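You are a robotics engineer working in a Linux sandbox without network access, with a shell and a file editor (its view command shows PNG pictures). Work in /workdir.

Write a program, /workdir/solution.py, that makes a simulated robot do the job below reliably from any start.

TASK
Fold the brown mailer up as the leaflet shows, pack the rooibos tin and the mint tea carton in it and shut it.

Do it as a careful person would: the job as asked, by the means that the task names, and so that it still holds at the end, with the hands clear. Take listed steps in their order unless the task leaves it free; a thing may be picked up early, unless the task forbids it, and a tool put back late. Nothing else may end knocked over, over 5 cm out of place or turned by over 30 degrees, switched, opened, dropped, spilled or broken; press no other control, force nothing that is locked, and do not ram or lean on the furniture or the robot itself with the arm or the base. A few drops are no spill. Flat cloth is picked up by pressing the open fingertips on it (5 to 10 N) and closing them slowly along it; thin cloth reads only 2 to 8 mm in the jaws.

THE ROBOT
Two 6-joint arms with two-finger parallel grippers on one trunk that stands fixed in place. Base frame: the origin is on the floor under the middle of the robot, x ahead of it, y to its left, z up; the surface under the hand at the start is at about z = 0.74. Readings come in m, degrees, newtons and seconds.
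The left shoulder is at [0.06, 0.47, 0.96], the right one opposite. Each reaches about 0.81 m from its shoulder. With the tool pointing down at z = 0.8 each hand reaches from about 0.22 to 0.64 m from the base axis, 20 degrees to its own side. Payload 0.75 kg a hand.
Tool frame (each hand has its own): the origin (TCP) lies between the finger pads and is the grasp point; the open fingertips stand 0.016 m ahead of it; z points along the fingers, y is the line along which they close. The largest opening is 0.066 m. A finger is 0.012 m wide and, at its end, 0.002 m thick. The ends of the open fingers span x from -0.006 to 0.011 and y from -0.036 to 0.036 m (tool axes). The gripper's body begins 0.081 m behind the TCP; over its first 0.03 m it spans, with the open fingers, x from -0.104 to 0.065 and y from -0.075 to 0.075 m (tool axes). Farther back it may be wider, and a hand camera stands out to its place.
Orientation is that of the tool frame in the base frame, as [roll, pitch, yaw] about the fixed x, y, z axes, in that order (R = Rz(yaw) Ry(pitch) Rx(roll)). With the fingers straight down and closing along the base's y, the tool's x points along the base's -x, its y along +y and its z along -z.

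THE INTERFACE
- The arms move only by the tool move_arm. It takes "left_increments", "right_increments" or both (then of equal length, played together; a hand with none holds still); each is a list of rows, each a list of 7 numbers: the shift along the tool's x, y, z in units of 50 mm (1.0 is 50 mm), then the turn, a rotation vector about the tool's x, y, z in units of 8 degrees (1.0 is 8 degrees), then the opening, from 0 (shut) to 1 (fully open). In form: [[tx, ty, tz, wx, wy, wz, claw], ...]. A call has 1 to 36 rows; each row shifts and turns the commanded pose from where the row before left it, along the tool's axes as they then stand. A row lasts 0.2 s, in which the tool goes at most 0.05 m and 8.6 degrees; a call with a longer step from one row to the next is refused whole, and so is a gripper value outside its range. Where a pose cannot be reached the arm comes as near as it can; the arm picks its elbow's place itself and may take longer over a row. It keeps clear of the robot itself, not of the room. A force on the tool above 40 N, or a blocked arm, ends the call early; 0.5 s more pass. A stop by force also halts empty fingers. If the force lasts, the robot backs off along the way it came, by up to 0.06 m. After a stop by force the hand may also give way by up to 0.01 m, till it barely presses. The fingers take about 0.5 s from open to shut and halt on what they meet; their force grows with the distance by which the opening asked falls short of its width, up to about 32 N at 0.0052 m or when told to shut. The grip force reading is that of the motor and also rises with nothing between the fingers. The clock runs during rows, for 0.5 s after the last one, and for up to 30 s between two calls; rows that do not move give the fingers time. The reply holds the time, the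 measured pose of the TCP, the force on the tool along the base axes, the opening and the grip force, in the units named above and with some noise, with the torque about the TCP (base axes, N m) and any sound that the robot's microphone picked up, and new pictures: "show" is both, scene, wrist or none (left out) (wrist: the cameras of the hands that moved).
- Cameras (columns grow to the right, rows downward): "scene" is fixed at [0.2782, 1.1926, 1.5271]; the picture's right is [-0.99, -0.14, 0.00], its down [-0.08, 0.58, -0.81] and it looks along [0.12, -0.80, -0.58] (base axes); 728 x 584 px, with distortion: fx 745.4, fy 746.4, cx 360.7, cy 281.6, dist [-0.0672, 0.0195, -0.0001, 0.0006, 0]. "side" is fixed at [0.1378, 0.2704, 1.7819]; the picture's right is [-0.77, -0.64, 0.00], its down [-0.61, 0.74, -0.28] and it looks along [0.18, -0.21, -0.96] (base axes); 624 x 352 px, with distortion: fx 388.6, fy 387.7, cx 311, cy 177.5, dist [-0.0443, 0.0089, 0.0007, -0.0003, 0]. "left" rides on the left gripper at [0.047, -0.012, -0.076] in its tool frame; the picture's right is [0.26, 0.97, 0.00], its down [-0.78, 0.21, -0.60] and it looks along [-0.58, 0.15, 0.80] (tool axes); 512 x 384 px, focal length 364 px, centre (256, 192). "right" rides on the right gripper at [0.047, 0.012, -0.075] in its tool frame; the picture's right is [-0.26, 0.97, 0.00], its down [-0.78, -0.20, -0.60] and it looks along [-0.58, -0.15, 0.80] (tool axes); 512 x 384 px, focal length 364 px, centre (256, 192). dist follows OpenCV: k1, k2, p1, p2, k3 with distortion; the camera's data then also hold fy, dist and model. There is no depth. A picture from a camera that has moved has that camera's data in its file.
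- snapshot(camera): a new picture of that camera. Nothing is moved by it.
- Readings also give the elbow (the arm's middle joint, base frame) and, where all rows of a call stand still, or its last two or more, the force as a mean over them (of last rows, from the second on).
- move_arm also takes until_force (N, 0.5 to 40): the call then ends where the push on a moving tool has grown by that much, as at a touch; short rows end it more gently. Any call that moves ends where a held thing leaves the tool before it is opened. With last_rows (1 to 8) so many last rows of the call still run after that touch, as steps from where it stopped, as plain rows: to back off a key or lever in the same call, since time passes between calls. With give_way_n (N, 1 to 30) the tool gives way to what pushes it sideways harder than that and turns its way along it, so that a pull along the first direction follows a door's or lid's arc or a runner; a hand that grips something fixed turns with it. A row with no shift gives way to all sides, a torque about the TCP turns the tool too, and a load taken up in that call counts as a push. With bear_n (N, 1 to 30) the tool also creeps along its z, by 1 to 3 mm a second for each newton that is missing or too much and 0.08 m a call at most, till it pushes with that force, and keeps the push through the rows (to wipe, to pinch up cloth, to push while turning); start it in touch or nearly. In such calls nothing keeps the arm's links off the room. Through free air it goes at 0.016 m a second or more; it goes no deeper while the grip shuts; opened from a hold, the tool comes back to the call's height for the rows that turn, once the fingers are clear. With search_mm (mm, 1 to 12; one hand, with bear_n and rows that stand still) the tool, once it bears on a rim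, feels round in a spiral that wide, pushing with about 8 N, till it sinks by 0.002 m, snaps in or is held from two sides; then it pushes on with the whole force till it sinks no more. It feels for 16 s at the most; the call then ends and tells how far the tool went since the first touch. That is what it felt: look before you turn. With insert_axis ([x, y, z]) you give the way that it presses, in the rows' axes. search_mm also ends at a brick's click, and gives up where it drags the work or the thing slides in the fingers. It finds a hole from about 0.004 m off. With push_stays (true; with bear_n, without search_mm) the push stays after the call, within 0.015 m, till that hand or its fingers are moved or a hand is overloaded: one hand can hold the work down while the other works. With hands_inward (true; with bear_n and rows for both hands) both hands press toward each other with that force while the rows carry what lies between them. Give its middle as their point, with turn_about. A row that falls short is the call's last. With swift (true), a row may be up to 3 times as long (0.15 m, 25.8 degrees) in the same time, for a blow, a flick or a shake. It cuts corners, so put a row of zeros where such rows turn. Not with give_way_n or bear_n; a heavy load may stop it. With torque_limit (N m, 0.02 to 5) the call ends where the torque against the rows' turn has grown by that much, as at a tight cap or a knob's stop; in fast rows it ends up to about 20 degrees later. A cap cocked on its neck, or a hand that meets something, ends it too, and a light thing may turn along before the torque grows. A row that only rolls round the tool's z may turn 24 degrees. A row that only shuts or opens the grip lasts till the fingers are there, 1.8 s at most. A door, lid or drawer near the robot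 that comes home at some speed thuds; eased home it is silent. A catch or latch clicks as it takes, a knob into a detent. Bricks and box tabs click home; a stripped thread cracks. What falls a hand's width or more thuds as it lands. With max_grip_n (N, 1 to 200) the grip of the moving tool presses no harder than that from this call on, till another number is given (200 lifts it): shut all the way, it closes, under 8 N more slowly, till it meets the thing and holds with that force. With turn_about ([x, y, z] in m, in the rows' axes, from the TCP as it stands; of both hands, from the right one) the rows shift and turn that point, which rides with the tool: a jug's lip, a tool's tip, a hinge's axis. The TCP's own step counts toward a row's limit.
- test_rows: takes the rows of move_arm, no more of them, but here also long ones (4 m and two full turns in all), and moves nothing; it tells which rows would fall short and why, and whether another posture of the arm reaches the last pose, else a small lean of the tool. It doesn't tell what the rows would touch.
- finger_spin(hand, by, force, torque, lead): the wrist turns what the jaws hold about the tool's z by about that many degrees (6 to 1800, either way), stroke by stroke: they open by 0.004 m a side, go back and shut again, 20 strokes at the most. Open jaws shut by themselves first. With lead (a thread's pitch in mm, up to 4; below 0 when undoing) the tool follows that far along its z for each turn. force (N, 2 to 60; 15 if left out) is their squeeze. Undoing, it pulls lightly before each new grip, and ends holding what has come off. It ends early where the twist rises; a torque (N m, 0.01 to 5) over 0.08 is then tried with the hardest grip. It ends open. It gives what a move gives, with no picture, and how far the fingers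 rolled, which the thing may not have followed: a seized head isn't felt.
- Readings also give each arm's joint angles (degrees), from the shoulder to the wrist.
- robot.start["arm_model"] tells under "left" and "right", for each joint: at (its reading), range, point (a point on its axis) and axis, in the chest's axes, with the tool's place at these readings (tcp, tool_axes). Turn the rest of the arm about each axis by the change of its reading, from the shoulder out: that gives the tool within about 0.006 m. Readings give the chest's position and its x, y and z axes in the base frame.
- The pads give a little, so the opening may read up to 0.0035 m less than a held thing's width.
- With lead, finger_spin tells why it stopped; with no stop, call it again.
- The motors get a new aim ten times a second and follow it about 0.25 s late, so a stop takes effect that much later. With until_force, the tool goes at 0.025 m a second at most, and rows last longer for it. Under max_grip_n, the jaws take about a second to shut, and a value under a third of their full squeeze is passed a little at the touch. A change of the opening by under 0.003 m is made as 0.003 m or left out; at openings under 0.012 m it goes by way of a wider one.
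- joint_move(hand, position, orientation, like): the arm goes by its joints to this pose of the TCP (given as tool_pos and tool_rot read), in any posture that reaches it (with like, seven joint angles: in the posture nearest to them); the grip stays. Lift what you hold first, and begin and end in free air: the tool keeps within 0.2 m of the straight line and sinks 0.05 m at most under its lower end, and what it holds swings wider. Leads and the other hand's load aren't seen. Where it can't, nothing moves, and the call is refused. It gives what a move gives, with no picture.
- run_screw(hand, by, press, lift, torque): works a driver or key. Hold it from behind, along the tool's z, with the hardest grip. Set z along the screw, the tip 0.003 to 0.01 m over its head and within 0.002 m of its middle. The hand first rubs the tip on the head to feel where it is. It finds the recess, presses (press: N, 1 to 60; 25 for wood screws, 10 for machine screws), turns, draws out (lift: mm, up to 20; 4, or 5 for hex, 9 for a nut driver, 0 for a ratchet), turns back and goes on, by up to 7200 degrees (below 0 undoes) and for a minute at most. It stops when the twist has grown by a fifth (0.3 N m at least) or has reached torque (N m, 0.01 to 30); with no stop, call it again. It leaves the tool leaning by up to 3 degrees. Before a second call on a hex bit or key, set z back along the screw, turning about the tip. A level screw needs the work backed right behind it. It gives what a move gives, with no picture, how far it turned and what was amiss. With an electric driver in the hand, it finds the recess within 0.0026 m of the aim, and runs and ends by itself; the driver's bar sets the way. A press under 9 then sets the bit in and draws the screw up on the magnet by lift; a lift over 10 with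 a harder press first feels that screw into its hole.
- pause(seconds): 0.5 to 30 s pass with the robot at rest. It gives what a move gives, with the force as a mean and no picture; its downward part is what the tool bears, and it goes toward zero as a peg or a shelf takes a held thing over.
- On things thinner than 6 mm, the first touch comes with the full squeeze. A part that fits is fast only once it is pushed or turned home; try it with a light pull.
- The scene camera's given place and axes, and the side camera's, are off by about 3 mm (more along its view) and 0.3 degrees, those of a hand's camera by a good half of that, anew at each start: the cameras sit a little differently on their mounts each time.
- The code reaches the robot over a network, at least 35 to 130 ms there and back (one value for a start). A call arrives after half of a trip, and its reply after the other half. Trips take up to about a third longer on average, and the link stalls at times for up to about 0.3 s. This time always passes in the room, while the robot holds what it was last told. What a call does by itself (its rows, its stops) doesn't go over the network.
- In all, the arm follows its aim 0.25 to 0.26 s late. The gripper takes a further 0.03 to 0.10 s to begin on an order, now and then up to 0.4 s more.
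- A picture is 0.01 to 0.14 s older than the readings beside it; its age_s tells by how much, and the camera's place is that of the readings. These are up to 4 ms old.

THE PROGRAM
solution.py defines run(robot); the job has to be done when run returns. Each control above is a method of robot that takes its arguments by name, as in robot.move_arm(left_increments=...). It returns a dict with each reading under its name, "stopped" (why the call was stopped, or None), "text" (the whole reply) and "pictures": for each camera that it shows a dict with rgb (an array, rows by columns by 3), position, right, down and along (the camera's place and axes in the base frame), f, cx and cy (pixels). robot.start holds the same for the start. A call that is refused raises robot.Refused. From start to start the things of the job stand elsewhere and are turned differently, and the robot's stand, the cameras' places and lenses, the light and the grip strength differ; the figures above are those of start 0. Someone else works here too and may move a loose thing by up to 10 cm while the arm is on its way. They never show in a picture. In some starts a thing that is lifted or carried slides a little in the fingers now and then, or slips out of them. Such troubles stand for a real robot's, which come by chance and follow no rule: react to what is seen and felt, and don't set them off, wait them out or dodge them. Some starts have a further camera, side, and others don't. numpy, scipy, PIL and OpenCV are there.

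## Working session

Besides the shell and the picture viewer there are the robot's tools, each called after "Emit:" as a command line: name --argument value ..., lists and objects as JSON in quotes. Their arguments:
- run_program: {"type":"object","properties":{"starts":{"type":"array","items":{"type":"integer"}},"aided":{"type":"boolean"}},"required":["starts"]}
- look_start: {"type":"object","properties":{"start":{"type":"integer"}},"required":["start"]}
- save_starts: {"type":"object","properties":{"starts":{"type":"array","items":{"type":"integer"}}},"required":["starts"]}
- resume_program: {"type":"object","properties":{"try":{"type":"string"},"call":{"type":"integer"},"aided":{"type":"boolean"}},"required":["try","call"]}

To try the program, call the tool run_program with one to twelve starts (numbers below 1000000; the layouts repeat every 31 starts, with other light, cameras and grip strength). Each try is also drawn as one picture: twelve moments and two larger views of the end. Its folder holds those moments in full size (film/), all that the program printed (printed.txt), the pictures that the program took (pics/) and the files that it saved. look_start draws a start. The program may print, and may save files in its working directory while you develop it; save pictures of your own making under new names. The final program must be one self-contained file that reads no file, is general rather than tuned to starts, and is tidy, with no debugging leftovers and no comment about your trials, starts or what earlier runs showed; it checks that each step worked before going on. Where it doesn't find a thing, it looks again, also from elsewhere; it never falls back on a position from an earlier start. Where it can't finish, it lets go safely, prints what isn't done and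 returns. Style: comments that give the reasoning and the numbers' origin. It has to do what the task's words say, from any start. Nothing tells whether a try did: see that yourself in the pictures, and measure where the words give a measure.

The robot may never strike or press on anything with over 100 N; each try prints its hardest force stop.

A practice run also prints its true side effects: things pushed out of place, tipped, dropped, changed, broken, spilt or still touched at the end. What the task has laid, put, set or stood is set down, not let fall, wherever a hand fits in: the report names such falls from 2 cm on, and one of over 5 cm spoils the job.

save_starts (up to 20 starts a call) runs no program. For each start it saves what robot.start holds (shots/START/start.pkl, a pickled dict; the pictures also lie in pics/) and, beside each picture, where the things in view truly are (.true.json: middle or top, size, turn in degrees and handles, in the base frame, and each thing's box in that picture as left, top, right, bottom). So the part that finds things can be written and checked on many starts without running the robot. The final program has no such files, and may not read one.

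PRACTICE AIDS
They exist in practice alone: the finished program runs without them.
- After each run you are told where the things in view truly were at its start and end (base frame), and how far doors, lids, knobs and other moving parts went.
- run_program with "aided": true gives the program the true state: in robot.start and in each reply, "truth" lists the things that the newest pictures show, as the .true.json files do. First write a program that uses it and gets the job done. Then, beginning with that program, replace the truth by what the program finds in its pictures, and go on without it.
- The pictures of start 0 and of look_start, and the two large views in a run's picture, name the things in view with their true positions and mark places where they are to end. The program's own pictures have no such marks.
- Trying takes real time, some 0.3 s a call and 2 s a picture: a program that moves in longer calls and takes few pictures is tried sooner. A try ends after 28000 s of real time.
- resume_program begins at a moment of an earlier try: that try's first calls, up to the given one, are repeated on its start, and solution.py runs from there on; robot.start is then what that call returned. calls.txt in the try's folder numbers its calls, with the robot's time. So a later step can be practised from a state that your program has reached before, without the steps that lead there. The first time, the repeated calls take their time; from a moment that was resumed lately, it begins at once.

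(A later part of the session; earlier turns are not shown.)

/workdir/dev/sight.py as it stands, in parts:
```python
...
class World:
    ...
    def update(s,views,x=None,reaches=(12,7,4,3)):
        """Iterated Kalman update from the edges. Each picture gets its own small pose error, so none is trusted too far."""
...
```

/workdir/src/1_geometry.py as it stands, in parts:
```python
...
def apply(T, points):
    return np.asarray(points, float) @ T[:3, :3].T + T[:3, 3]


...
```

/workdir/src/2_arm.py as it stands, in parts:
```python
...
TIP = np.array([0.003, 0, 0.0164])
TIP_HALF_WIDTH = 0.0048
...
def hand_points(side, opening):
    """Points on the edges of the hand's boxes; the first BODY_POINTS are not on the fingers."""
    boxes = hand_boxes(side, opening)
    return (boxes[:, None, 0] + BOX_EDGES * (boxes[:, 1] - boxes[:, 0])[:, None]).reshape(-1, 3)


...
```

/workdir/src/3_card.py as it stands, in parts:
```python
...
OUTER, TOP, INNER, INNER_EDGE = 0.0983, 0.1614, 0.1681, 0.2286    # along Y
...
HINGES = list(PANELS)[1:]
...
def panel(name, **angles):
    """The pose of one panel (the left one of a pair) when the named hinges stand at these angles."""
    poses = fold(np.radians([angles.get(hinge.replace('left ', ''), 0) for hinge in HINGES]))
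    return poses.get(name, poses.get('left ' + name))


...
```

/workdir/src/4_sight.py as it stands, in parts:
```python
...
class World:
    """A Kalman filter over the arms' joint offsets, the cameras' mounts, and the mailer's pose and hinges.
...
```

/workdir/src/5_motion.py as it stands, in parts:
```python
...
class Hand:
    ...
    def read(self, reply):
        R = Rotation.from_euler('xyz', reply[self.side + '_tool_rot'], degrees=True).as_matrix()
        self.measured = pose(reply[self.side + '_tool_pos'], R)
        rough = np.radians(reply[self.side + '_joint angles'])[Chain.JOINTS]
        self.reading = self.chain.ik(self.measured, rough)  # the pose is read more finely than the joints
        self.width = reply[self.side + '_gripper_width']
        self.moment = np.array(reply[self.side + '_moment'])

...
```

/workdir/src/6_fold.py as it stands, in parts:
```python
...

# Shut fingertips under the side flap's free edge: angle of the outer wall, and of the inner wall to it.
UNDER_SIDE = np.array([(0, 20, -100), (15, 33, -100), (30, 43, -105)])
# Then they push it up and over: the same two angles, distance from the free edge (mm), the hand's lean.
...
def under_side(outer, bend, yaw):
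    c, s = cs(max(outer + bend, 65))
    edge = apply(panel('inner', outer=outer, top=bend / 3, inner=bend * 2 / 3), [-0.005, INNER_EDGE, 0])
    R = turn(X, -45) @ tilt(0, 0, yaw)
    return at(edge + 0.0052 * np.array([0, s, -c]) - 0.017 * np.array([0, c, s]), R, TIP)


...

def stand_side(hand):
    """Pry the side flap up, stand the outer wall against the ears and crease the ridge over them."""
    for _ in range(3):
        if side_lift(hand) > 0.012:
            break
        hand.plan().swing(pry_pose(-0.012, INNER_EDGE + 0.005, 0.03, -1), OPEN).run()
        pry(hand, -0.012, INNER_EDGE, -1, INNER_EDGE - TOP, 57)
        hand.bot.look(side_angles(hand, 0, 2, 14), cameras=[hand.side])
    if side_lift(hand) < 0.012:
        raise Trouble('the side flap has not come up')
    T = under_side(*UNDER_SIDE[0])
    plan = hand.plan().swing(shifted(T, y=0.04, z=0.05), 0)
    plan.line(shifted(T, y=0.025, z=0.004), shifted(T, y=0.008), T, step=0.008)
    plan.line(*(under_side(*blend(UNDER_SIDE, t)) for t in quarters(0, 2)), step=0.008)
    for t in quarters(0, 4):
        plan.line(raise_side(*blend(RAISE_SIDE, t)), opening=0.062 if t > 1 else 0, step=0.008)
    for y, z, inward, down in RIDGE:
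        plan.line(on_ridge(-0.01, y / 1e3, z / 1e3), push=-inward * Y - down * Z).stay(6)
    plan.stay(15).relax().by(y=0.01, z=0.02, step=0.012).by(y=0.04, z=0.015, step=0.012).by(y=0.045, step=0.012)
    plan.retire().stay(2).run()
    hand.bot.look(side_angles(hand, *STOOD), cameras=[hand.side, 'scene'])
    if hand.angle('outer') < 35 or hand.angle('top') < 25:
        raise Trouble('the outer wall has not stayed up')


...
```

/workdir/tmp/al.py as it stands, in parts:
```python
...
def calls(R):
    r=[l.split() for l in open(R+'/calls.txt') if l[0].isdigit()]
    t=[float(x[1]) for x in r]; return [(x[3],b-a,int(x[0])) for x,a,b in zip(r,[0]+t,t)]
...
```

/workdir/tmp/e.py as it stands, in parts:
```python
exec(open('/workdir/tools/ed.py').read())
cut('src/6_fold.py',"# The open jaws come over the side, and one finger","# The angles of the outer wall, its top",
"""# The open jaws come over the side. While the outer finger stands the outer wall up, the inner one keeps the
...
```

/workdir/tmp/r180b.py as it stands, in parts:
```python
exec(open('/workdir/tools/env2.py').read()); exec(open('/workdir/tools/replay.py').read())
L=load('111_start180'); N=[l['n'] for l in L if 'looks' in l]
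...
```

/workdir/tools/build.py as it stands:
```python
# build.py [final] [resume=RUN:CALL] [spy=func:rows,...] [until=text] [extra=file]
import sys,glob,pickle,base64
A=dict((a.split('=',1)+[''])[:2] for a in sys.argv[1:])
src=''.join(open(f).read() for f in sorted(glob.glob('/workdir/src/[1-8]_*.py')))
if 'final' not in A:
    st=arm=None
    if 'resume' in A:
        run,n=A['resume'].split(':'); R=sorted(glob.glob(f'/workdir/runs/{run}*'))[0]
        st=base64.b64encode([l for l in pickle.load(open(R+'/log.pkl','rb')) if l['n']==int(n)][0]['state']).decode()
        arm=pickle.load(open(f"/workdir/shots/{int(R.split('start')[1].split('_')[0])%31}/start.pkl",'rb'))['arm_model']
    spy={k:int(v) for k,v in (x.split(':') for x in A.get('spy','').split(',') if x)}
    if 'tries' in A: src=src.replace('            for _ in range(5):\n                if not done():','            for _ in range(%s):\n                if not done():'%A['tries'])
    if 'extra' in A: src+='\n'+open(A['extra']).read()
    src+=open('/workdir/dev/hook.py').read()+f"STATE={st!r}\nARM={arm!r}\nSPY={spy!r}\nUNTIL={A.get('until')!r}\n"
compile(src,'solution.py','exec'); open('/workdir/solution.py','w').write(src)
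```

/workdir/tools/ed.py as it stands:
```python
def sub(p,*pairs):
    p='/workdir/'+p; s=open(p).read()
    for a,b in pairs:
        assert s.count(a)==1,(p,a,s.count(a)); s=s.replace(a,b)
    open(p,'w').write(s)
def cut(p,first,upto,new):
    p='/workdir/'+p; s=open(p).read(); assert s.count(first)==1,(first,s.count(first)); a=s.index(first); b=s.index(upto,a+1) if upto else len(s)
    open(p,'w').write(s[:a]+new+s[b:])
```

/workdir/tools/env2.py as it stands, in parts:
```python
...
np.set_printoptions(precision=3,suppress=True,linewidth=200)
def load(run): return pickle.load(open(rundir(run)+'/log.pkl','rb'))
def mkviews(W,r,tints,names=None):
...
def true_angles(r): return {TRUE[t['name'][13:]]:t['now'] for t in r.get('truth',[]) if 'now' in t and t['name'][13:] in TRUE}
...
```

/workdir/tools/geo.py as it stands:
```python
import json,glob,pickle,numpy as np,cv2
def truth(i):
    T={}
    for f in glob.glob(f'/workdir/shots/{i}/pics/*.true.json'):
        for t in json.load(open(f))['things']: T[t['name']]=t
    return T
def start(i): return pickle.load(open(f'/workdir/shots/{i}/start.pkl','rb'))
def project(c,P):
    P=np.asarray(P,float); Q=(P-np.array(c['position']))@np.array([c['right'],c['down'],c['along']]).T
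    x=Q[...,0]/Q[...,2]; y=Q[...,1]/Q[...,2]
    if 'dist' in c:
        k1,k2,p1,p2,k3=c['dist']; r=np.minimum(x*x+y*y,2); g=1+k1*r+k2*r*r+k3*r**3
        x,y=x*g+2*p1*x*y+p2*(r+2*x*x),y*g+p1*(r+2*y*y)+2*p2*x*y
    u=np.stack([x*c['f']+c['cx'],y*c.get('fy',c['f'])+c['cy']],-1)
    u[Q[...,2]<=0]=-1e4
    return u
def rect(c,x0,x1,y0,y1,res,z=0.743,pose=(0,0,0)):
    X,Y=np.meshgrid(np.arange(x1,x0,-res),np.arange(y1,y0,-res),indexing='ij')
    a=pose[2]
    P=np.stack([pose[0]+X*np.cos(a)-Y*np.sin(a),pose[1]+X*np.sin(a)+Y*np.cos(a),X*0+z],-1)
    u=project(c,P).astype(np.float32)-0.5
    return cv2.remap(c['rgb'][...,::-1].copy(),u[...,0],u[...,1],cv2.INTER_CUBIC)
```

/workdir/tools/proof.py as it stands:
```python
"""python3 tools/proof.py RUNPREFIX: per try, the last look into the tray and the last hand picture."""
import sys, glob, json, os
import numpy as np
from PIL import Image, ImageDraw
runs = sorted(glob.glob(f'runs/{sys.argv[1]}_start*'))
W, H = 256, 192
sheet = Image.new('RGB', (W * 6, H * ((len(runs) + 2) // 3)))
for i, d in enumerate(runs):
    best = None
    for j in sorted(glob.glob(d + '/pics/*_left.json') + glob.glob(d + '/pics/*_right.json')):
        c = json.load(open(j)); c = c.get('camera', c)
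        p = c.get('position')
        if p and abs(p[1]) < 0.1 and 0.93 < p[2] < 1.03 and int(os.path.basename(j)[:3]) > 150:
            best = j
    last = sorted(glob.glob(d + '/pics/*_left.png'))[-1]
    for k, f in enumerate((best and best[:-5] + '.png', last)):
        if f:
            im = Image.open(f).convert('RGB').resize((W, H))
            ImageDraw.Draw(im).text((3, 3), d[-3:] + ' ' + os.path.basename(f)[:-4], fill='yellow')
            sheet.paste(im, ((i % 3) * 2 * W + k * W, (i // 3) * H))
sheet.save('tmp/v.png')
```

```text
truly, parts that move: brown mailer right outer wall turns from 90 (shut) to 0 (open) degrees: -0 at the start, -0.1 to 90.8 on the way, 89.6 at the end; brown mailer right back ear turns from 90 (shut) to 0 (open) degrees: 0 at the start, -13.7 to 172 on the way, 89.5 at the end; brown mailer right wall top turns from 90 (shut) to 0 (open) degrees: 0 at the start, -0.7 to 97.1 on the way, 86.6 at the end; brown mailer right inner wall turns from 90 (shut) to 0 (open) degrees: 0 at the start, -0.1 to 109.4 on the way, 92.7 at the end; brown mailer right front ear turns from 90 (shut) to 0 (open) degrees: -0 at the start, -36.9 to 172 on the way, 89.5 at the end; brown mailer back wall turns from 90 (shut) to 0 (open) degrees: -0 at the start, -0.1 to 148 on the way, 90.9 at the end; brown mailer right lid wing turns from 90 (shut) to 0 (open) degrees: 0 at the start, -0.3 to 172 on the way, 98.1 at the end; brown mailer front wall turns from 90 (shut) to 0 (open) degrees: 0 at the start, 0 to 149 on the way, 89.4 at the end
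done: the mailer is folded, packed and shut

start 195: the program ran to its end; ended at 903 s after 366 calls; force stops 0; side effects: none; picture: runs/115_start195/film.png
truly, at the start (base frame, m): brown mailer middle [0.299, -0.001, 0.741], turned -82.0 degrees; rooibos tin middle [0.412, 0.345, 0.749], turned 14.0 degrees; brown mailer inside top [0.303, -0.001, 0.743], turned -82.0 degrees; mint tea carton middle [0.445, -0.3, 0.749], turned 177.0 degrees; brown mailer right inner wall middle [0.326, -0.199, 0.741], turned to 0.0 degrees (shut 90.0, open 0.0); brown mailer right wall top middle [0.321, -0.165, 0.741], turned to 0.0 degrees (shut 90.0, open 0.0); brown mailer right outer wall middle [0.316, -0.13, 0.741], turned to -0.0 degrees (shut 90.0, open 0.0); brown mailer right back ear middle [0.401, -0.109, 0.741], turned to 0.0 degrees (shut 90.0, open 0.0); brown mailer left back ear middle [0.369, 0.129, 0.741], turned to 0.0 degrees (shut 90.0, open 0.0); brown mailer left inner wall middle [0.272, 0.196, 0.741], turned to 0.0 degrees (shut 90.0, open 0.0); brown mailer left wall top middle [0.277, 0.162, 0.741], turned to 0.0 degrees (shut 90.0, open 0.0); brown mailer right lid wing middle [0.487, -0.087, 0.741], turned to 0.0 degrees (shut 90.0, open 0.0); brown mailer left outer wall middle [0.282, 0.127, 0.741], turned to -0.0 degrees (shut 90.0, open 0.0); brown mailer left lid wing middle [0.458, 0.131, 0.741], turned to 0.0 degrees (shut 90.0, open 0.0); brown mailer right front ear middle [0.229, -0.132, 0.741], turned to -0.0 degrees (shut 90.0, open 0.0); brown mailer back wall middle [0.386, 0.01, 0.741], turned to -0.0 degrees (shut 90.0, open 0.0)
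truly, at the end (base frame, m): brown mailer middle [0.369, 0.007, 0.741], turned -90.0 degrees; rooibos tin middle [0.373, 0.044, 0.752], turned 0.0 degrees; brown mailer inside top [0.373, 0.007, 0.743], turned -90.0 degrees; mint tea carton middle [0.374, -0.032, 0.752], turned -179.0 degrees; brown mailer left wall top middle [0.369, 0.103, 0.805], turned to 89.5 degrees (shut 90.0, open 0.0); brown mailer right wall top middle [0.368, -0.088, 0.805], turned to 82.9 degrees (shut 90.0, open 0.0); brown mailer left outer wall middle [0.369, 0.106, 0.773], turned to 89.6 degrees (shut 90.0, open 0.0); brown mailer right outer wall middle [0.368, -0.091, 0.773], turned to 89.6 degrees (shut 90.0, open 0.0); brown mailer left back ear middle [0.4, 0.102, 0.771], turned to 89.5 degrees (shut 90.0, open 0.0); brown mailer left inner wall middle [0.369, 0.099, 0.774], turned to 89.9 degrees (shut 90.0, open 0.0); brown mailer left front ear middle [0.338, 0.103, 0.772], turned to 89.5 degrees (shut 90.0, open 0.0); brown mailer right back ear middle [0.399, -0.088, 0.771], turned to 89.5 degrees (shut 90.0, open 0.0); brown mailer right inner wall middle [0.368, -0.084, 0.774], turned to 96.4 degrees (shut 90.0, open 0.0); brown mailer left lid wing middle [0.371, 0.091, 0.779], turned to 98.5 degrees (shut 90.0, open 0.0); brown mailer right front ear middle [0.337, -0.088, 0.772], turned to 89.5 degrees (shut 90.0, open 0.0); brown mailer right lid wing middle [0.37, -0.076, 0.779], turned to 98.1 degrees (shut 90.0, open 0.0)
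truly, parts that move: brown mailer right inner wall turns from 90 (shut) to 0 (open) degrees: 0 at the start, -0.1 to 111 on the way, 96.4 at the end; brown mailer right wall top turns from 90 (shut) to 0 (open) degrees: 0 at the start, -1.6 to 97.4 on the way, 82.9 at the end; brown mailer right outer wall turns from 90 (shut) to 0 (open) degrees: -0 at the start, -0.1 to 90.8 on the way, 89.6 at the end; brown mailer right back ear turns from 90 (shut) to 0 (open) degrees: 0 at the start, -13.5 to 172 on the way, 89.5 at the end; brown mailer left back ear turns from 90 (shut) to 0 (open) degrees: 0 at the start, -27.4 to 172 on the way, 89.5 at the end; brown mailer left inner wall turns from 90 (shut) to 0 (open) degrees: 0 at the start, -0.1 to 110.1 on the way, 89.9 at the end; brown mailer left wall top turns from 90 (shut) to 0 (open) degrees: 0 at the start, -0.1 to 99.1 on the way, 89.5 at the end; brown mailer right lid wing turns from 90 (shut) to 0 (open) degrees: 0 at the start, -0.2 to 172 on the way, 98.1 at the end
trouble: the rooibos tin is no longer under the hand
done: the mailer is folded, packed and shut
```

```bash
cd /workdir; python3 tools/proof.py 115; cp tmp/v.png tmp/v1.png; python3 - <<'E'
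import cv2,numpy as np,glob,json,os
ims=[]
for s in (188,189,190,191,195):
    d=f'runs/115_start{s}/pics/'
    # single hand pictures looking down from low: find the pair inspect/close before the first repeat
    J=[(int(os.path.basename(j)[:3]),j,json.load(open(j))) for j in sorted(glob.glob(d+'*_left.json')+glob.glob(d+'*_right.json'))]
    nums={int(os.path.basename(j)[:3]) for j in glob.glob(d+'*.json')}
    solo=[(n,j,c) for n,j,c in J if n-1 not in nums and n+1 not in nums and n>30 and c['along'][2]<-.6 and abs(c['position'][1])>.12]
    print(s,[(n,j[-9:-5],np.round(c['position'],2).tolist()) for n,j,c in solo])
E
```

```text
188 [(37, 'left', [0.34, 0.29, 0.93]), (40, 'left', [0.38, 0.39, 0.93]), (42, 'left', [0.36, 0.37, 0.87]), (59, 'ight', [0.51, -0.24, 0.93]), (61, 'ight', [0.51, -0.23, 0.93]), (63, 'ight', [0.51, -0.26, 0.87]), (225, 'ight', [0.41, -0.22, 0.89]), (255, 'left', [0.41, 0.23, 0.89]), (281, 'left', [0.31, 0.38, 0.93]), (283, 'left', [0.34, 0.38, 0.87]), (300, 'ight', [0.61, -0.21, 0.93]), (302, 'ight', [0.59, -0.23, 0.87])]
189 [(37, 'left', [0.35, 0.19, 0.94]), (39, 'left', [0.35, 0.19, 0.94]), (41, 'left', [0.38, 0.17, 0.88]), (215, 'ight', [0.41, -0.22, 0.89]), (243, 'left', [0.4, 0.23, 0.89]), (268, 'left', [0.21, 0.28, 0.93]), (270, 'left', [0.24, 0.28, 0.87]), (279, 'left', [0.17, 0.22, 0.93]), (281, 'left', [0.2, 0.21, 0.87]), (298, 'ight', [0.42, -0.47, 0.93]), (300, 'ight', [0.4, -0.44, 0.87])]
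190 [(37, 'left', [0.52, 0.35, 0.93]), (39, 'left', [0.52, 0.35, 0.93]), (41, 'left', [0.5, 0.34, 0.87]), (53, 'left', [0.59, 0.29, 0.93]), (55, 'left', [0.59, 0.29, 0.93]), (57, 'left', [0.56, 0.27, 0.87]), (246, 'ight', [0.41, -0.23, 0.89]), (275, 'left', [0.41, 0.23, 0.89]), (299, 'left', [0.48, 0.38, 0.93]), (301, 'left', [0.51, 0.38, 0.87]), (318, 'ight', [0.2, -0.3, 0.93]), (320, 'ight', [0.23, -0.29, 0.87])]
191 [(36, 'left', [0.41, 0.34, 0.93]), (39, 'left', [0.41, 0.34, 0.93]), (41, 'left', [0.39, 0.32, 0.87]), (58, 'ight', [0.5, -0.31, 0.93]), (60, 'ight', [0.51, -0.31, 0.93]), (62, 'ight', [0.49, -0.33, 0.87]), (78, 'ight', [0.59, -0.28, 0.93]), (246, 'ight', [0.4, -0.23, 0.89]), (276, 'left', [0.4, 0.23, 0.89]), (303, 'left', [0.41, 0.3, 0.93]), (305, 'left', [0.44, 0.3, 0.87]), (322, 'ight', [0.6, -0.28, 0.94]), (324, 'ight', [0.59, -0.31, 0.88])]
195 [(37, 'left', [0.46, 0.36, 0.93]), (39, 'left', [0.46, 0.36, 0.93]), (41, 'left', [0.43, 0.35, 0.87]), (53, 'left', [0.44, 0.32, 0.93]), (55, 'left', [0.44, 0.32, 0.93]), (57, 'left', [0.41, 0.31, 0.87]), (74, 'ight', [0.5, -0.31, 0.93]), (76, 'ight', [0.5, -0.31, 0.93]), (78, 'ight', [0.47, -0.31, 0.87]), (255, 'ight', [0.4, -0.22, 0.89]), (288, 'left', [0.4, 0.22, 0.89]), (315, 'left', [0.41, 0.41, 0.93]), (317, 'left', [0.38, 0.41, 0.87]), (332, 'ight', [0.41, -0.31, 0.93]), (334, 'ight', [0.44, -0.3, 0.87])]
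```

View /workdir/tmp/v1.png

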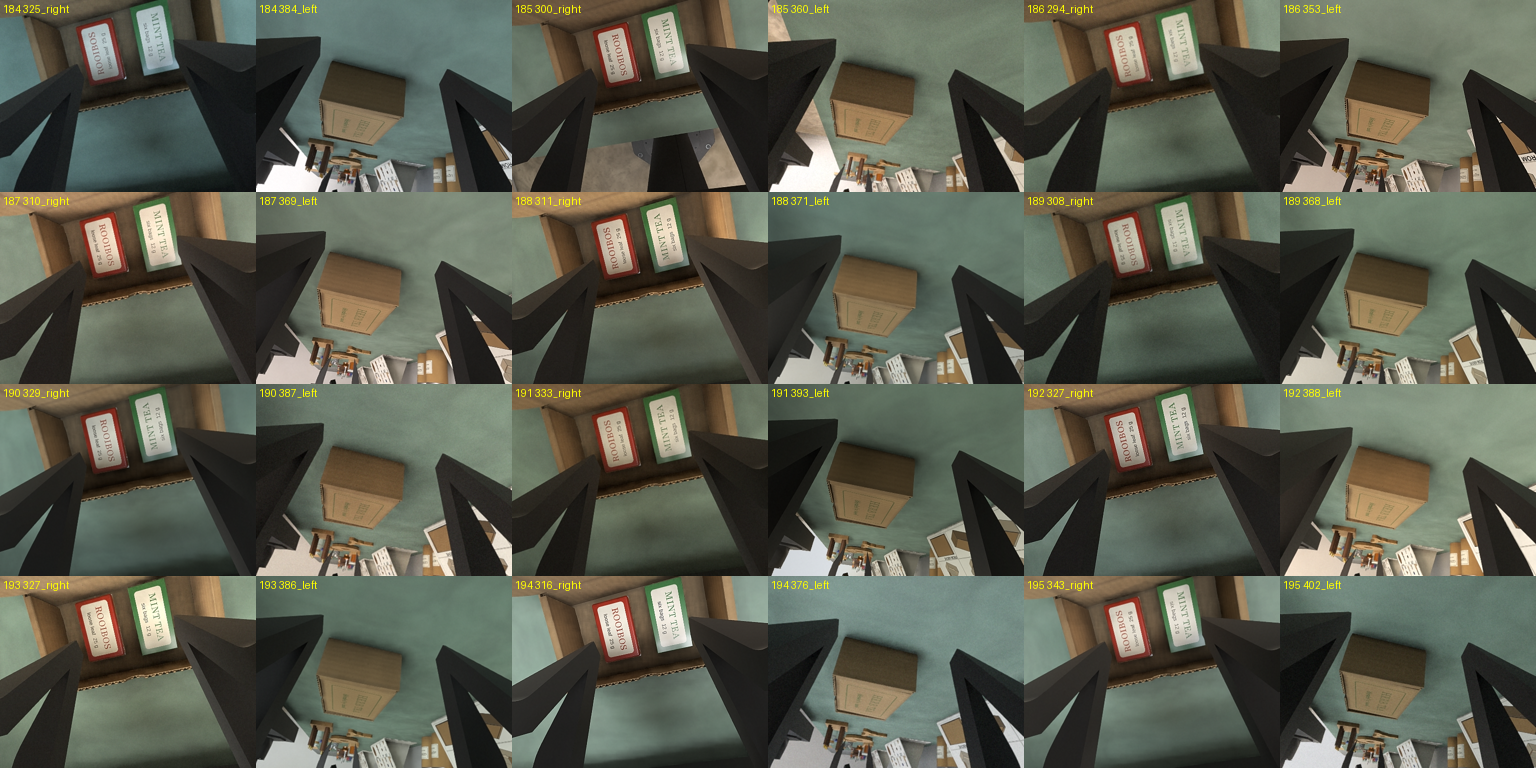

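```bash
cd /workdir && python3 - <<'E'
import cv2,numpy as np
P=[(188,'061_right','063_right'),(189,'268_left','270_left'),(190,'039_left','041_left'),(191,'060_right','062_right'),(195,'039_left','041_left')]
cols=[]
for s,a,b in P:
    col=[]
    for f in (a,b):
        i=cv2.resize(cv2.imread(f'runs/115_start{s}/pics/{f}.png'),(300,225)); cv2.putText(i,f'{s} {f}',(5,15),0,.5,(0,255,255),1); col.append(i)
    cols.append(np.vstack(col))
cv2.imwrite('tmp/v.png',np.hstack(cols))
E
python3 - <<'E'
import re
L=[l.split() for l in open('/workdir/runs/115_start193/calls.txt')]
print(' '.join(f"{l[0]}:{l[1]}:{l[3][0]}" for l in L[20:150]))
E
ls runs/115_start193/pics/*.png | xargs -n1 basename | tr '\n' ' '
```

```text
21:21.5:s 22:25.7:m 23:25.8:s 24:25.9:s 25:27.4:s 26:27.5:s 27:31.8:m 28:31.8:s 29:31.9:s 30:32.0:s 31:38.3:m 32:38.4:s 33:40.5:m 34:40.5:s 35:42.3:m 36:42.4:s 37:44.1:m 38:46.1:m 39:47.9:m 40:49.5:m 41:51.3:m 42:52.2:m 43:53.4:m 44:57.8:m 45:57.9:s 46:58.0:s 47:58.1:s 48:62.4:m 49:62.5:s 50:70.3:m 51:71.3:m 52:75.5:m 53:75.6:s 54:77.5:m 55:77.5:s 56:79.3:m 57:79.4:s 58:81.1:m 59:83.1:m 60:87.1:m 61:88.7:m 62:90.5:m 63:91.5:m 64:92.8:m 65:97.2:m 66:97.3:s 67:97.4:s 68:97.5:s 69:101.3:m 70:101.3:s 71:101.4:s 72:101.5:s 73:105.3:m 74:109.2:m 75:111.5:m 76:111.6:s 77:111.7:s 78:111.8:s 79:119.2:m 80:121.8:m 81:124.0:m 82:126.0:m 83:131.4:m 84:133.4:m 85:140.1:m 86:140.1:s 87:140.2:s 88:140.3:s 89:149.0:m 90:156.8:m 91:164.2:m 92:171.0:m 93:178.1:m 94:186.0:m 95:193.8:m 96:201.7:m 97:205.3:m 98:212.1:m 99:212.2:s 100:212.3:s 101:212.4:s 102:216.1:m 103:216.2:s 104:216.2:s 105:216.3:s 106:220.4:m 107:225.6:m 108:227.6:m 109:227.7:s 110:227.8:s 111:227.8:s 112:236.5:m 113:244.3:m 114:246.1:m 115:247.9:m 116:249.2:m 117:257.3:m 118:259.1:m 119:266.1:m 120:271.5:m 121:277.7:m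 122:284.7:m 123:284.8:s 124:284.9:s 125:285.0:s 126:293.5:m 127:301.3:m 128:302.3:m 129:310.3:m 130:318.0:m 131:325.8:m 132:328.4:m 133:334.4:m 134:341.4:m 135:341.5:s 136:341.6:s 137:341.7:s 138:345.5:m 139:345.6:s 140:345.6:s 141:345.7:s 142:349.4:m 143:352.6:m 144:354.6:m 145:354.7:s 146:354.8:s 147:354.9:s 148:358.0:m 149:358.1:s 150:358.2:s
000_left.png 000_right.png 000_scene.png 000_side.png 001_scene.png 002_side.png 003_left.png 004_right.png 006_scene.png 007_side.png 008_left.png 009_right.png 012_left.png 013_right.png 015_left.png 016_right.png 019_left.png 020_right.png 022_left.png 023_right.png 026_scene.png 027_side.png 028_left.png 029_right.png 032_left.png 033_right.png 034_scene.png 037_left.png 039_left.png 041_left.png 053_left.png 054_right.png 055_scene.png 057_right.png 063_right.png 065_right.png 067_right.png 079_left.png 080_right.png 081_scene.png 083_left.png 084_right.png 085_scene.png 090_left.png 091_right.png 092_scene.png 103_left.png 104_right.png 105_scene.png 121_left.png 122_right.png 123_scene.png 125_left.png 126_right.png 127_scene.png 131_left.png 132_right.png 134_scene.png 149_left.png 150_right.png 151_scene.png 164_left.png 165_right.png 166_scene.png 168_left.png 169_right.png 170_scene.png 174_left.png 175_right.png 176_scene.png 178_left.png 179_right.png 180_scene.png 184_left.png 185_right.png 186_scene.png 201_left.png 202_right.png 203_scene.png 218_left.png 219_right.png 220_scene.png 222_left.png 223_right.png 224_scene.png 228_left.png 229_right.png 230_scene.png 236_right.png 243_left.png 244_right.png 245_scene.png 252_right.png 253_scene.png 266_left.png 267_right.png 268_scene.png 274_left.png 280_left.png 281_scene.png 293_left.png 294_right.png 295_scene.png 297_left.png 299_left.png 308_left.png 312_left.png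 313_right.png 314_scene.png 316_right.png 318_right.png 327_right.png 330_left.png 331_right.png 332_scene.png 343_left.png 344_right.png 345_scene.png 353_left.png 354_right.png 355_scene.png 364_left.png 365_right.png 366_scene.png 371_left.png 372_right.png 373_scene.png 386_left.png 387_right.png 388_scene.png 
```

View /workdir/tmp/v.png

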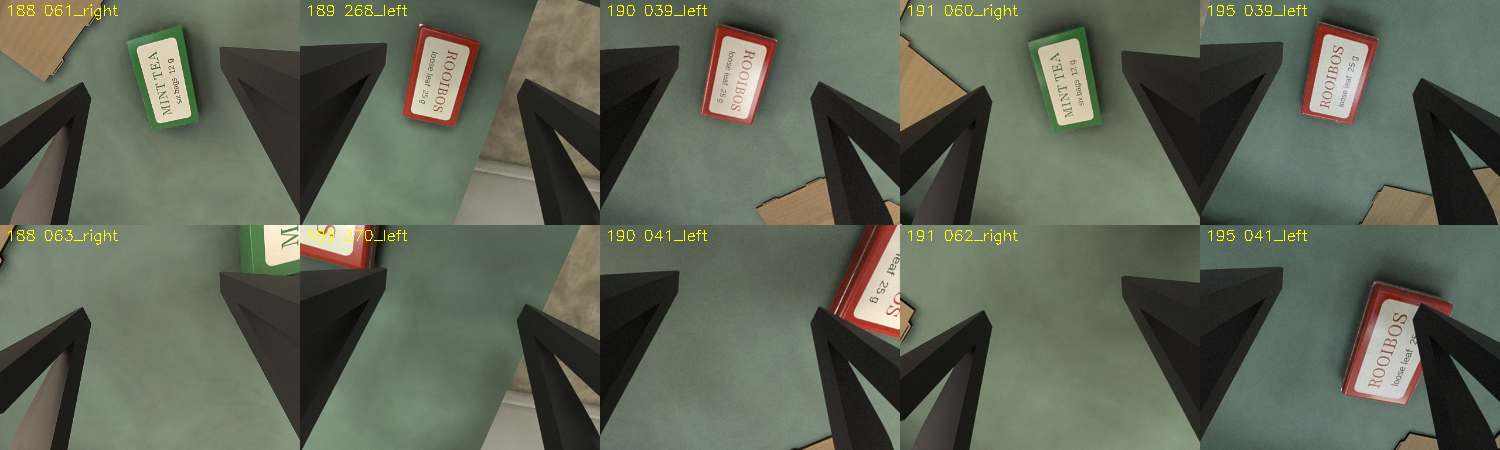

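```bash
cd /workdir && sed -n 196,226p runs/115_start193/calls.txt | awk '{printf "%s:%s:%s ",$1,$2,substr($4,1,1)} END{print ""}'; python3 - <<'E'
import cv2,numpy as np
d='runs/115_start193/pics/'
fs=['229_right','236_right','244_right','243_left']
ims=[cv2.resize((255*(cv2.imread(d+f+'.png')/255.)**.8).astype(np.uint8),(512,384)) for f in fs]
for i,f in zip(ims,fs): cv2.putText(i,f,(5,18),0,.6,(0,255,255),2)
cv2.imwrite('tmp/v.png',np.vstack([np.hstack(ims[i:i+2]) for i in (0,2)]))
E
```

```text
196:478.8:s 197:478.9:s 198:487.1:m 199:491.0:m 200:493.1:m 201:495.1:m 202:500.8:m 203:500.8:s 204:507.6:m 205:508.7:m 206:515.8:m 207:519.8:m 208:521.4:m 209:521.5:s 210:521.5:s 211:521.6:s 212:530.6:m 213:538.5:m 214:546.3:m 215:554.1:m 216:556.3:m 217:556.3:s 218:556.4:s 219:566.0:m 220:570.0:m 221:571.2:m 222:572.4:m 223:575.4:m 224:576.8:m 225:578.0:m 226:579.1:m 
```

View /workdir/tmp/v.png

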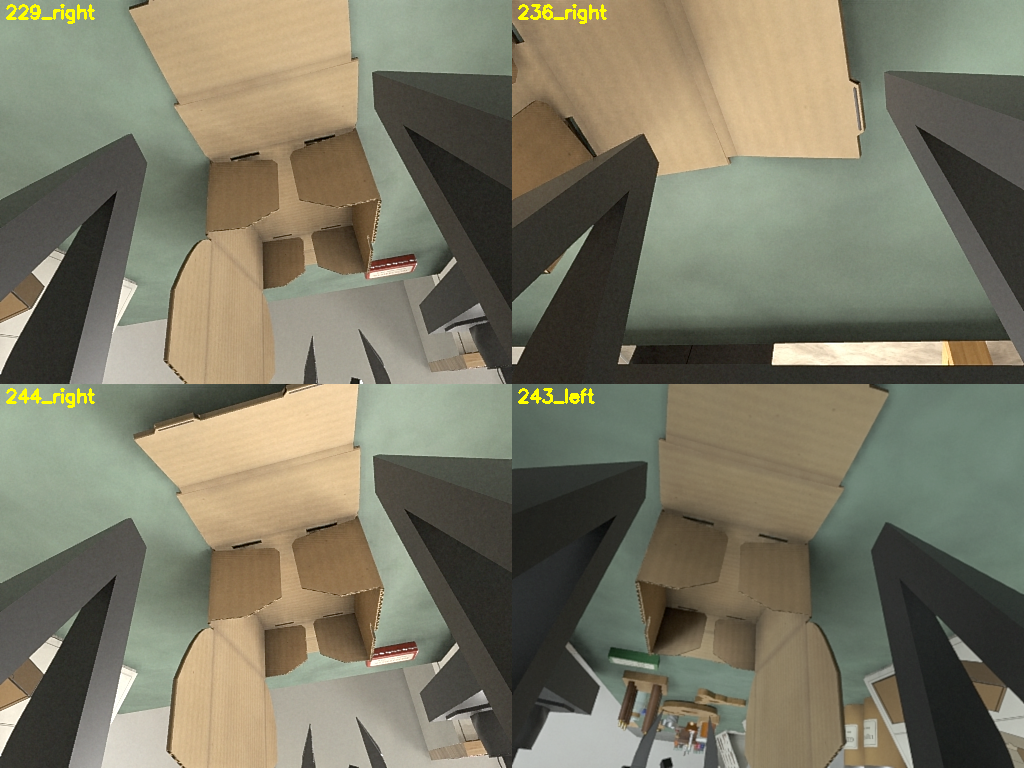

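```bash
cd /workdir && cat > solution.py <<'E'
def run(robot):
    s = robot.start
    print({k: v for k, v in s.items() if k.startswith('right_') or k in ('stopped', 'left_contact_force')})
    r = robot.snapshot(camera='right'); r2 = robot.snapshot(camera='scene')
    print([(t['name'][13:], t.get('now'), t['centre']) for t in r['truth'] + r2['truth'] if 'right' in t['name'] and 'wall' in t['name'] or t['name'] == 'brown mailer'])
E
```

```text
(no output)
```

Emit:
resume_program --try "115_start193" --call 204 --aided true

```text
start 193: the program ran to its end; ended at 508 s after 2 calls; force stops 1, the hardest at 40 N; side effects: mailer is still touched; picture: runs/116_start193/film.png
truly, at the start (base frame, m): brown mailer middle [0.33, 0.035, 0.741], turned -118.0 degrees; rooibos tin middle [0.23, 0.249, 0.749], turned 11.0 degrees; brown mailer inside top [0.333, 0.033, 0.743], turned -118.0 degrees; mint tea carton middle [0.245, -0.286, 0.749], turned 89.0 degrees; brown mailer left front ear middle [0.31, 0.181, 0.741], turned to -0.0 degrees (shut 90.0, open 0.0); brown mailer left wall top middle [0.407, 0.18, 0.741], turned to 0.0 degrees (shut 90.0, open 0.0); brown mailer left inner wall middle [0.424, 0.21, 0.741], turned to 0.0 degrees (shut 90.0, open 0.0); brown mailer left outer wall middle [0.391, 0.149, 0.741], turned to -0.0 degrees (shut 90.0, open 0.0); brown mailer left back ear middle [0.463, 0.1, 0.741], turned to 0.0 degrees (shut 90.0, open 0.0); brown mailer right back ear middle [0.349, -0.112, 0.741], turned to 0.0 degrees (shut 90.0, open 0.0); brown mailer front wall middle [0.252, 0.076, 0.741], turned to 0.0 degrees (shut 90.0, open 0.0); brown mailer right wall top middle [0.252, -0.111, 0.741], turned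 to 0.0 degrees (shut 90.0, open 0.0); brown mailer right outer wall middle [0.268, -0.08, 0.741], turned to -0.0 degrees (shut 90.0, open 0.0); brown mailer right inner wall middle [0.236, -0.141, 0.741], turned to 0.0 degrees (shut 90.0, open 0.0); brown mailer right lid wing middle [0.432, -0.145, 0.741], turned to 0.0 degrees (shut 90.0, open 0.0); brown mailer back wall middle [0.407, -0.007, 0.741], turned to -0.0 degrees (shut 90.0, open 0.0)
truly, at the end (base frame, m): brown mailer middle [0.377, 0.003, 0.741], turned -90.0 degrees; rooibos tin middle [0.264, 0.302, 0.749], turned 1.0 degrees; brown mailer inside top [0.381, 0.003, 0.743], turned -90.0 degrees; mint tea carton middle [0.266, -0.369, 0.749], turned 0.0 degrees; brown mailer right inner wall middle [0.377, -0.194, 0.753], turned to 19.4 degrees (shut 90.0, open 0.0); brown mailer left front ear middle [0.344, 0.094, 0.772], turned to 98.0 degrees (shut 90.0, open 0.0); brown mailer left back ear middle [0.411, 0.094, 0.774], turned to 98.4 degrees (shut 90.0, open 0.0); brown mailer front wall middle [0.319, 0.003, 0.773], turned to 88.2 degrees (shut 90.0, open 0.0); brown mailer right wall top middle [0.377, -0.162, 0.742], turned to 1.8 degrees (shut 90.0, open 0.0); brown mailer left outer wall middle [0.376, 0.133, 0.742], turned to 0.1 degrees (shut 90.0, open 0.0); brown mailer back wall middle [0.437, 0.003, 0.773], turned to 84.0 degrees (shut 90.0, open 0.0); brown mailer right outer wall middle [0.377, -0.127, 0.742], turned to 0.0 degrees (shut 90.0, open 0.0); brown mailer left wall top middle [0.376, 0.168, 0.742], turned to -0.1 degrees (shut 90.0, open 0.0); brown mailer lid middle [0.446, 0.003, 0.859], turned to 0.0 degrees (shut 90.0, open 0.0); brown mailer left lid wing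 middle [0.444, 0.113, 0.859], turned to 2.7 degrees (shut 90.0, open 0.0); brown mailer right front ear middle [0.344, -0.088, 0.772], turned to 98.3 degrees (shut 90.0, open 0.0)
truly, parts that move: brown mailer left front ear turns from 90 (shut) to 0 (open) degrees: -0 at the start, -36.4 to 172 on the way, 98 at the end; brown mailer left wall top turns from 90 (shut) to 0 (open) degrees: 0 at the start, -0.1 to 0.5 on the way, -0.1 at the end; brown mailer left inner wall turns from 90 (shut) to 0 (open) degrees: 0 at the start, 0 to 0.1 on the way, 0.1 at the end; brown mailer left outer wall turns from 90 (shut) to 0 (open) degrees: -0 at the start, -0.1 to 0.4 on the way, 0.1 at the end; brown mailer left back ear turns from 90 (shut) to 0 (open) degrees: 0 at the start, -28.5 to 172 on the way, 98.4 at the end; brown mailer right back ear turns from 90 (shut) to 0 (open) degrees: 0 at the start, -14.7 to 172 on the way, 98.5 at the end; brown mailer front wall turns from 90 (shut) to 0 (open) degrees: 0 at the start, 0 to 148.9 on the way, 88.2 at the end; brown mailer right wall top turns from 90 (shut) to 0 (open) degrees: 0 at the start, -0.3 to 1.8 on the way, 1.8 at the end
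{'stopped': 'stopped in row 27 (right hand): the force on the tool passed its limit at 40 N (the readings are from after the stop); the commanded pose is now the measured one', 'left_contact_force': [0.8, 1.4, 4.0], 'right_tool_pos': [0.3745, -0.2434, 0.7545], 'right_tool_rot': [-169.1, 42.3, -77.1], 'right_contact_force': [5.1, 5.6, 0.1], 'right_moment': [-0.06, -0.17, -0.13], 'right_gripper_width': 0.0, 'right_grasp_force': 0.0, 'right_joint angles': [16.2, 32.8, 0.0, 126.2, 85.8, 40.6, -160.5], 'right_elbow': [0.2639, -0.4099, 1.1799]}
[('', None, [0.377, 0.003, 0.741]), ('right inner wall', 19.4, [0.377, -0.194, 0.753]), ('right wall top', 1.8, [0.377, -0.162, 0.742]), ('right outer wall', 0.0, [0.377, -0.127, 0.741]), ('', None, [0.377, 0.003, 0.741]), ('right inner wall', 19.4, [0.377, -0.194, 0.753]), ('right wall top', 1.8, [0.377, -0.162, 0.742]), ('right outer wall', 0.0, [0.377, -0.127, 0.741])]
```

```bash
cd /workdir && cp keep/final_115.py solution.py; ls runs/116*/pics; cat runs/116*/printed.txt | cut -c1-900
```

```text
244_right.json
244_right.png
245_scene.json
245_scene.png
{'stopped': 'stopped in row 27 (right hand): the force on the tool passed its limit at 40 N (the readings are from after the stop); the commanded pose is now the measured one', 'left_contact_force': [0.8, 1.4, 4.0], 'right_tool_pos': [0.3745, -0.2434, 0.7545], 'right_tool_rot': [-169.1, 42.3, -77.1], 'right_contact_force': [5.1, 5.6, 0.1], 'right_moment': [-0.06, -0.17, -0.13], 'right_gripper_width': 0.0, 'right_grasp_force': 0.0, 'right_joint angles': [16.2, 32.8, 0.0, 126.2, 85.8, 40.6, -160.5], 'right_elbow': [0.2639, -0.4099, 1.1799]}
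[('', None, [0.377, 0.003, 0.741]), ('right inner wall', 19.4, [0.377, -0.194, 0.753]), ('right wall top', 1.8, [0.377, -0.162, 0.742]), ('right outer wall', 0.0, [0.377, -0.127, 0.741]), ('', None, [0.377, 0.003, 0.741]), ('right inner wall', 19.4, [0.377, -0.194, 0.753]), ('right wall top', 1.8, [0.377, -0.162, 0.742]), ('right outer wall', 0.0, [0.377, -0.127, 0.741])]
```

```bash
cd /workdir && cat > tmp/lift.py <<'E'
exec(open('/workdir/tools/env2.py').read())
import os
out=[]
for R in sorted(glob.glob('/workdir/runs/09[5-9]_*')+glob.glob('/workdir/runs/10[0-9]_*')+glob.glob('/workdir/runs/111_*')):
    if not os.path.exists(R+'/log.pkl'): continue
    L=pickle.load(open(R+'/log.pkl','rb')); A={}
    for i,l in enumerate(L):
        A.update(true_angles(l['r']))
        if 'looks' in l and 'stand_side' in l['tag'] and L[i-1]['tag'].startswith('pry'):
            s=list(l['r']['pictures'])[0]; x=l['looks'][-1]['after']
            if s+' inner' not in A: continue
            h=lambda o,t,n: apply(panel('inner',outer=o,top=t,inner=n),[0,INNER_EDGE,0])[2]*1e3
            est=[np.degrees(x[World.ANGLES.start+HINGES.index(f'{s} {k}')]) for k in ('outer','top','inner')]
            out.append((h(*[A.get(f'{s} {k}',0) for k in ('outer','top','inner')]),h(*est)))
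o=np.array(out); print(len(o)); print(np.sort(o[:,0])[:12].round(1), np.percentile(o[:,0],[25,50,75,100]).round(1)); print(np.sort(o[:,1])[:12].round(1),np.percentile(o[:,1],[25,50,75,100]).round(1))
for b in (20,22,23):
    T=under_side(0,b,-100); P=apply(T,hand_points('left',0)); print(b,apply(T,TIP)*1e3,P[:,2].min()*1e3)
print(TIP,TIP_HALF_WIDTH)
E
python3 tmp/lift.py
```

```text
98
[15.9 16.2 16.8 16.8 17.  17.  17.5 17.6 17.8 18.  18.  18. ] [19.1 22.7 23.9 26.5]
[14.1 14.9 15.1 16.1 16.2 16.6 16.7 16.9 17.1 17.4 18.1 18.1] [19.7 22.4 23.9 28.4]
20 [ -5.    222.434   5.265] -2.889059483185928
22 [ -5.    221.668   7.314] -0.8402027366992693
23 [ -5.    221.259   8.328] 0.17397712978057395
[0.003 0.    0.016] 0.0048
```

```bash
cd /workdir && python3 - <<'E'
import sys; sys.path.insert(0,'tools')
from ed import *
sub('src/6_fold.py',
("""# Shut fingertips under the side flap's free edge: angle of the outer wall, and of the inner wall to it.
UNDER_SIDE = np.array([(0, 20, -100),""","""# Shut fingertips under the side flap's free edge: angle of the outer wall, of the inner wall to it, and the
# hand's yaw. They come in 4 mm over the table, on which they would stick, and as far under the pried edge.
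UNDER_SIDE = np.array([(0, 22, -100),"""))
E
python3 tools/build.py final && cp solution.py keep/final_117.py && rm -rf keep/src_117 && cp -r src keep/src_117 && md5sum solution.py && awk 'length>120' solution.py; sed -n 1,48p solution.py; grep -n -i -E "#.*(trial|earlier run|start [0-9]|debug|todo)" solution.py; grep -n -E "open\(|truth|pickle|imwrite" solution.py
```

```text
cc0fe23331b5f2d713dc85255aa898a7  solution.py
"""Folds a die-cut mailer, packs the rooibos tin and the mint tea carton in it, and shuts it.

The mailer is modelled as rigid panels on hinges. One filter fits its pose and hinge angles, and the
errors of the arms' readings, to the pictures. Every fold is a path given in the mailer's own frame;
it is followed by a look, and is repeated if the look shows that it has not held.

Lengths are in metres and angles in degrees, unless a name or a comment says otherwise.
"""
import re
from contextlib import suppress
from itertools import combinations

import cv2
import numpy as np
from scipy.ndimage import map_coordinates
from scipy.optimize import minimize
from scipy.spatial.transform import Rotation

SIDES = ('left', 'right')
X, Y, Z = np.eye(3)
NO_FORCE = np.zeros(3)
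TABLE = 0.74


class Trouble(Exception):
    """A step has gone wrong; it may be tried again."""


class Unfinished(Exception):
    """A step has failed too often."""


# ---------------------------------------------------------------------------------------------------
# Poses (4 x 4 matrices)
# ---------------------------------------------------------------------------------------------------

def pose(p, R=np.eye(3)):
    T = np.eye(4)
    T[:3, :3], T[:3, 3] = R, p
    return T


def inv(T):
    return pose(-T[:3, :3].T @ T[:3, 3], T[:3, :3].T)


def apply(T, points):
    return np.asarray(points, float) @ T[:3, :3].T + T[:3, 3]
```

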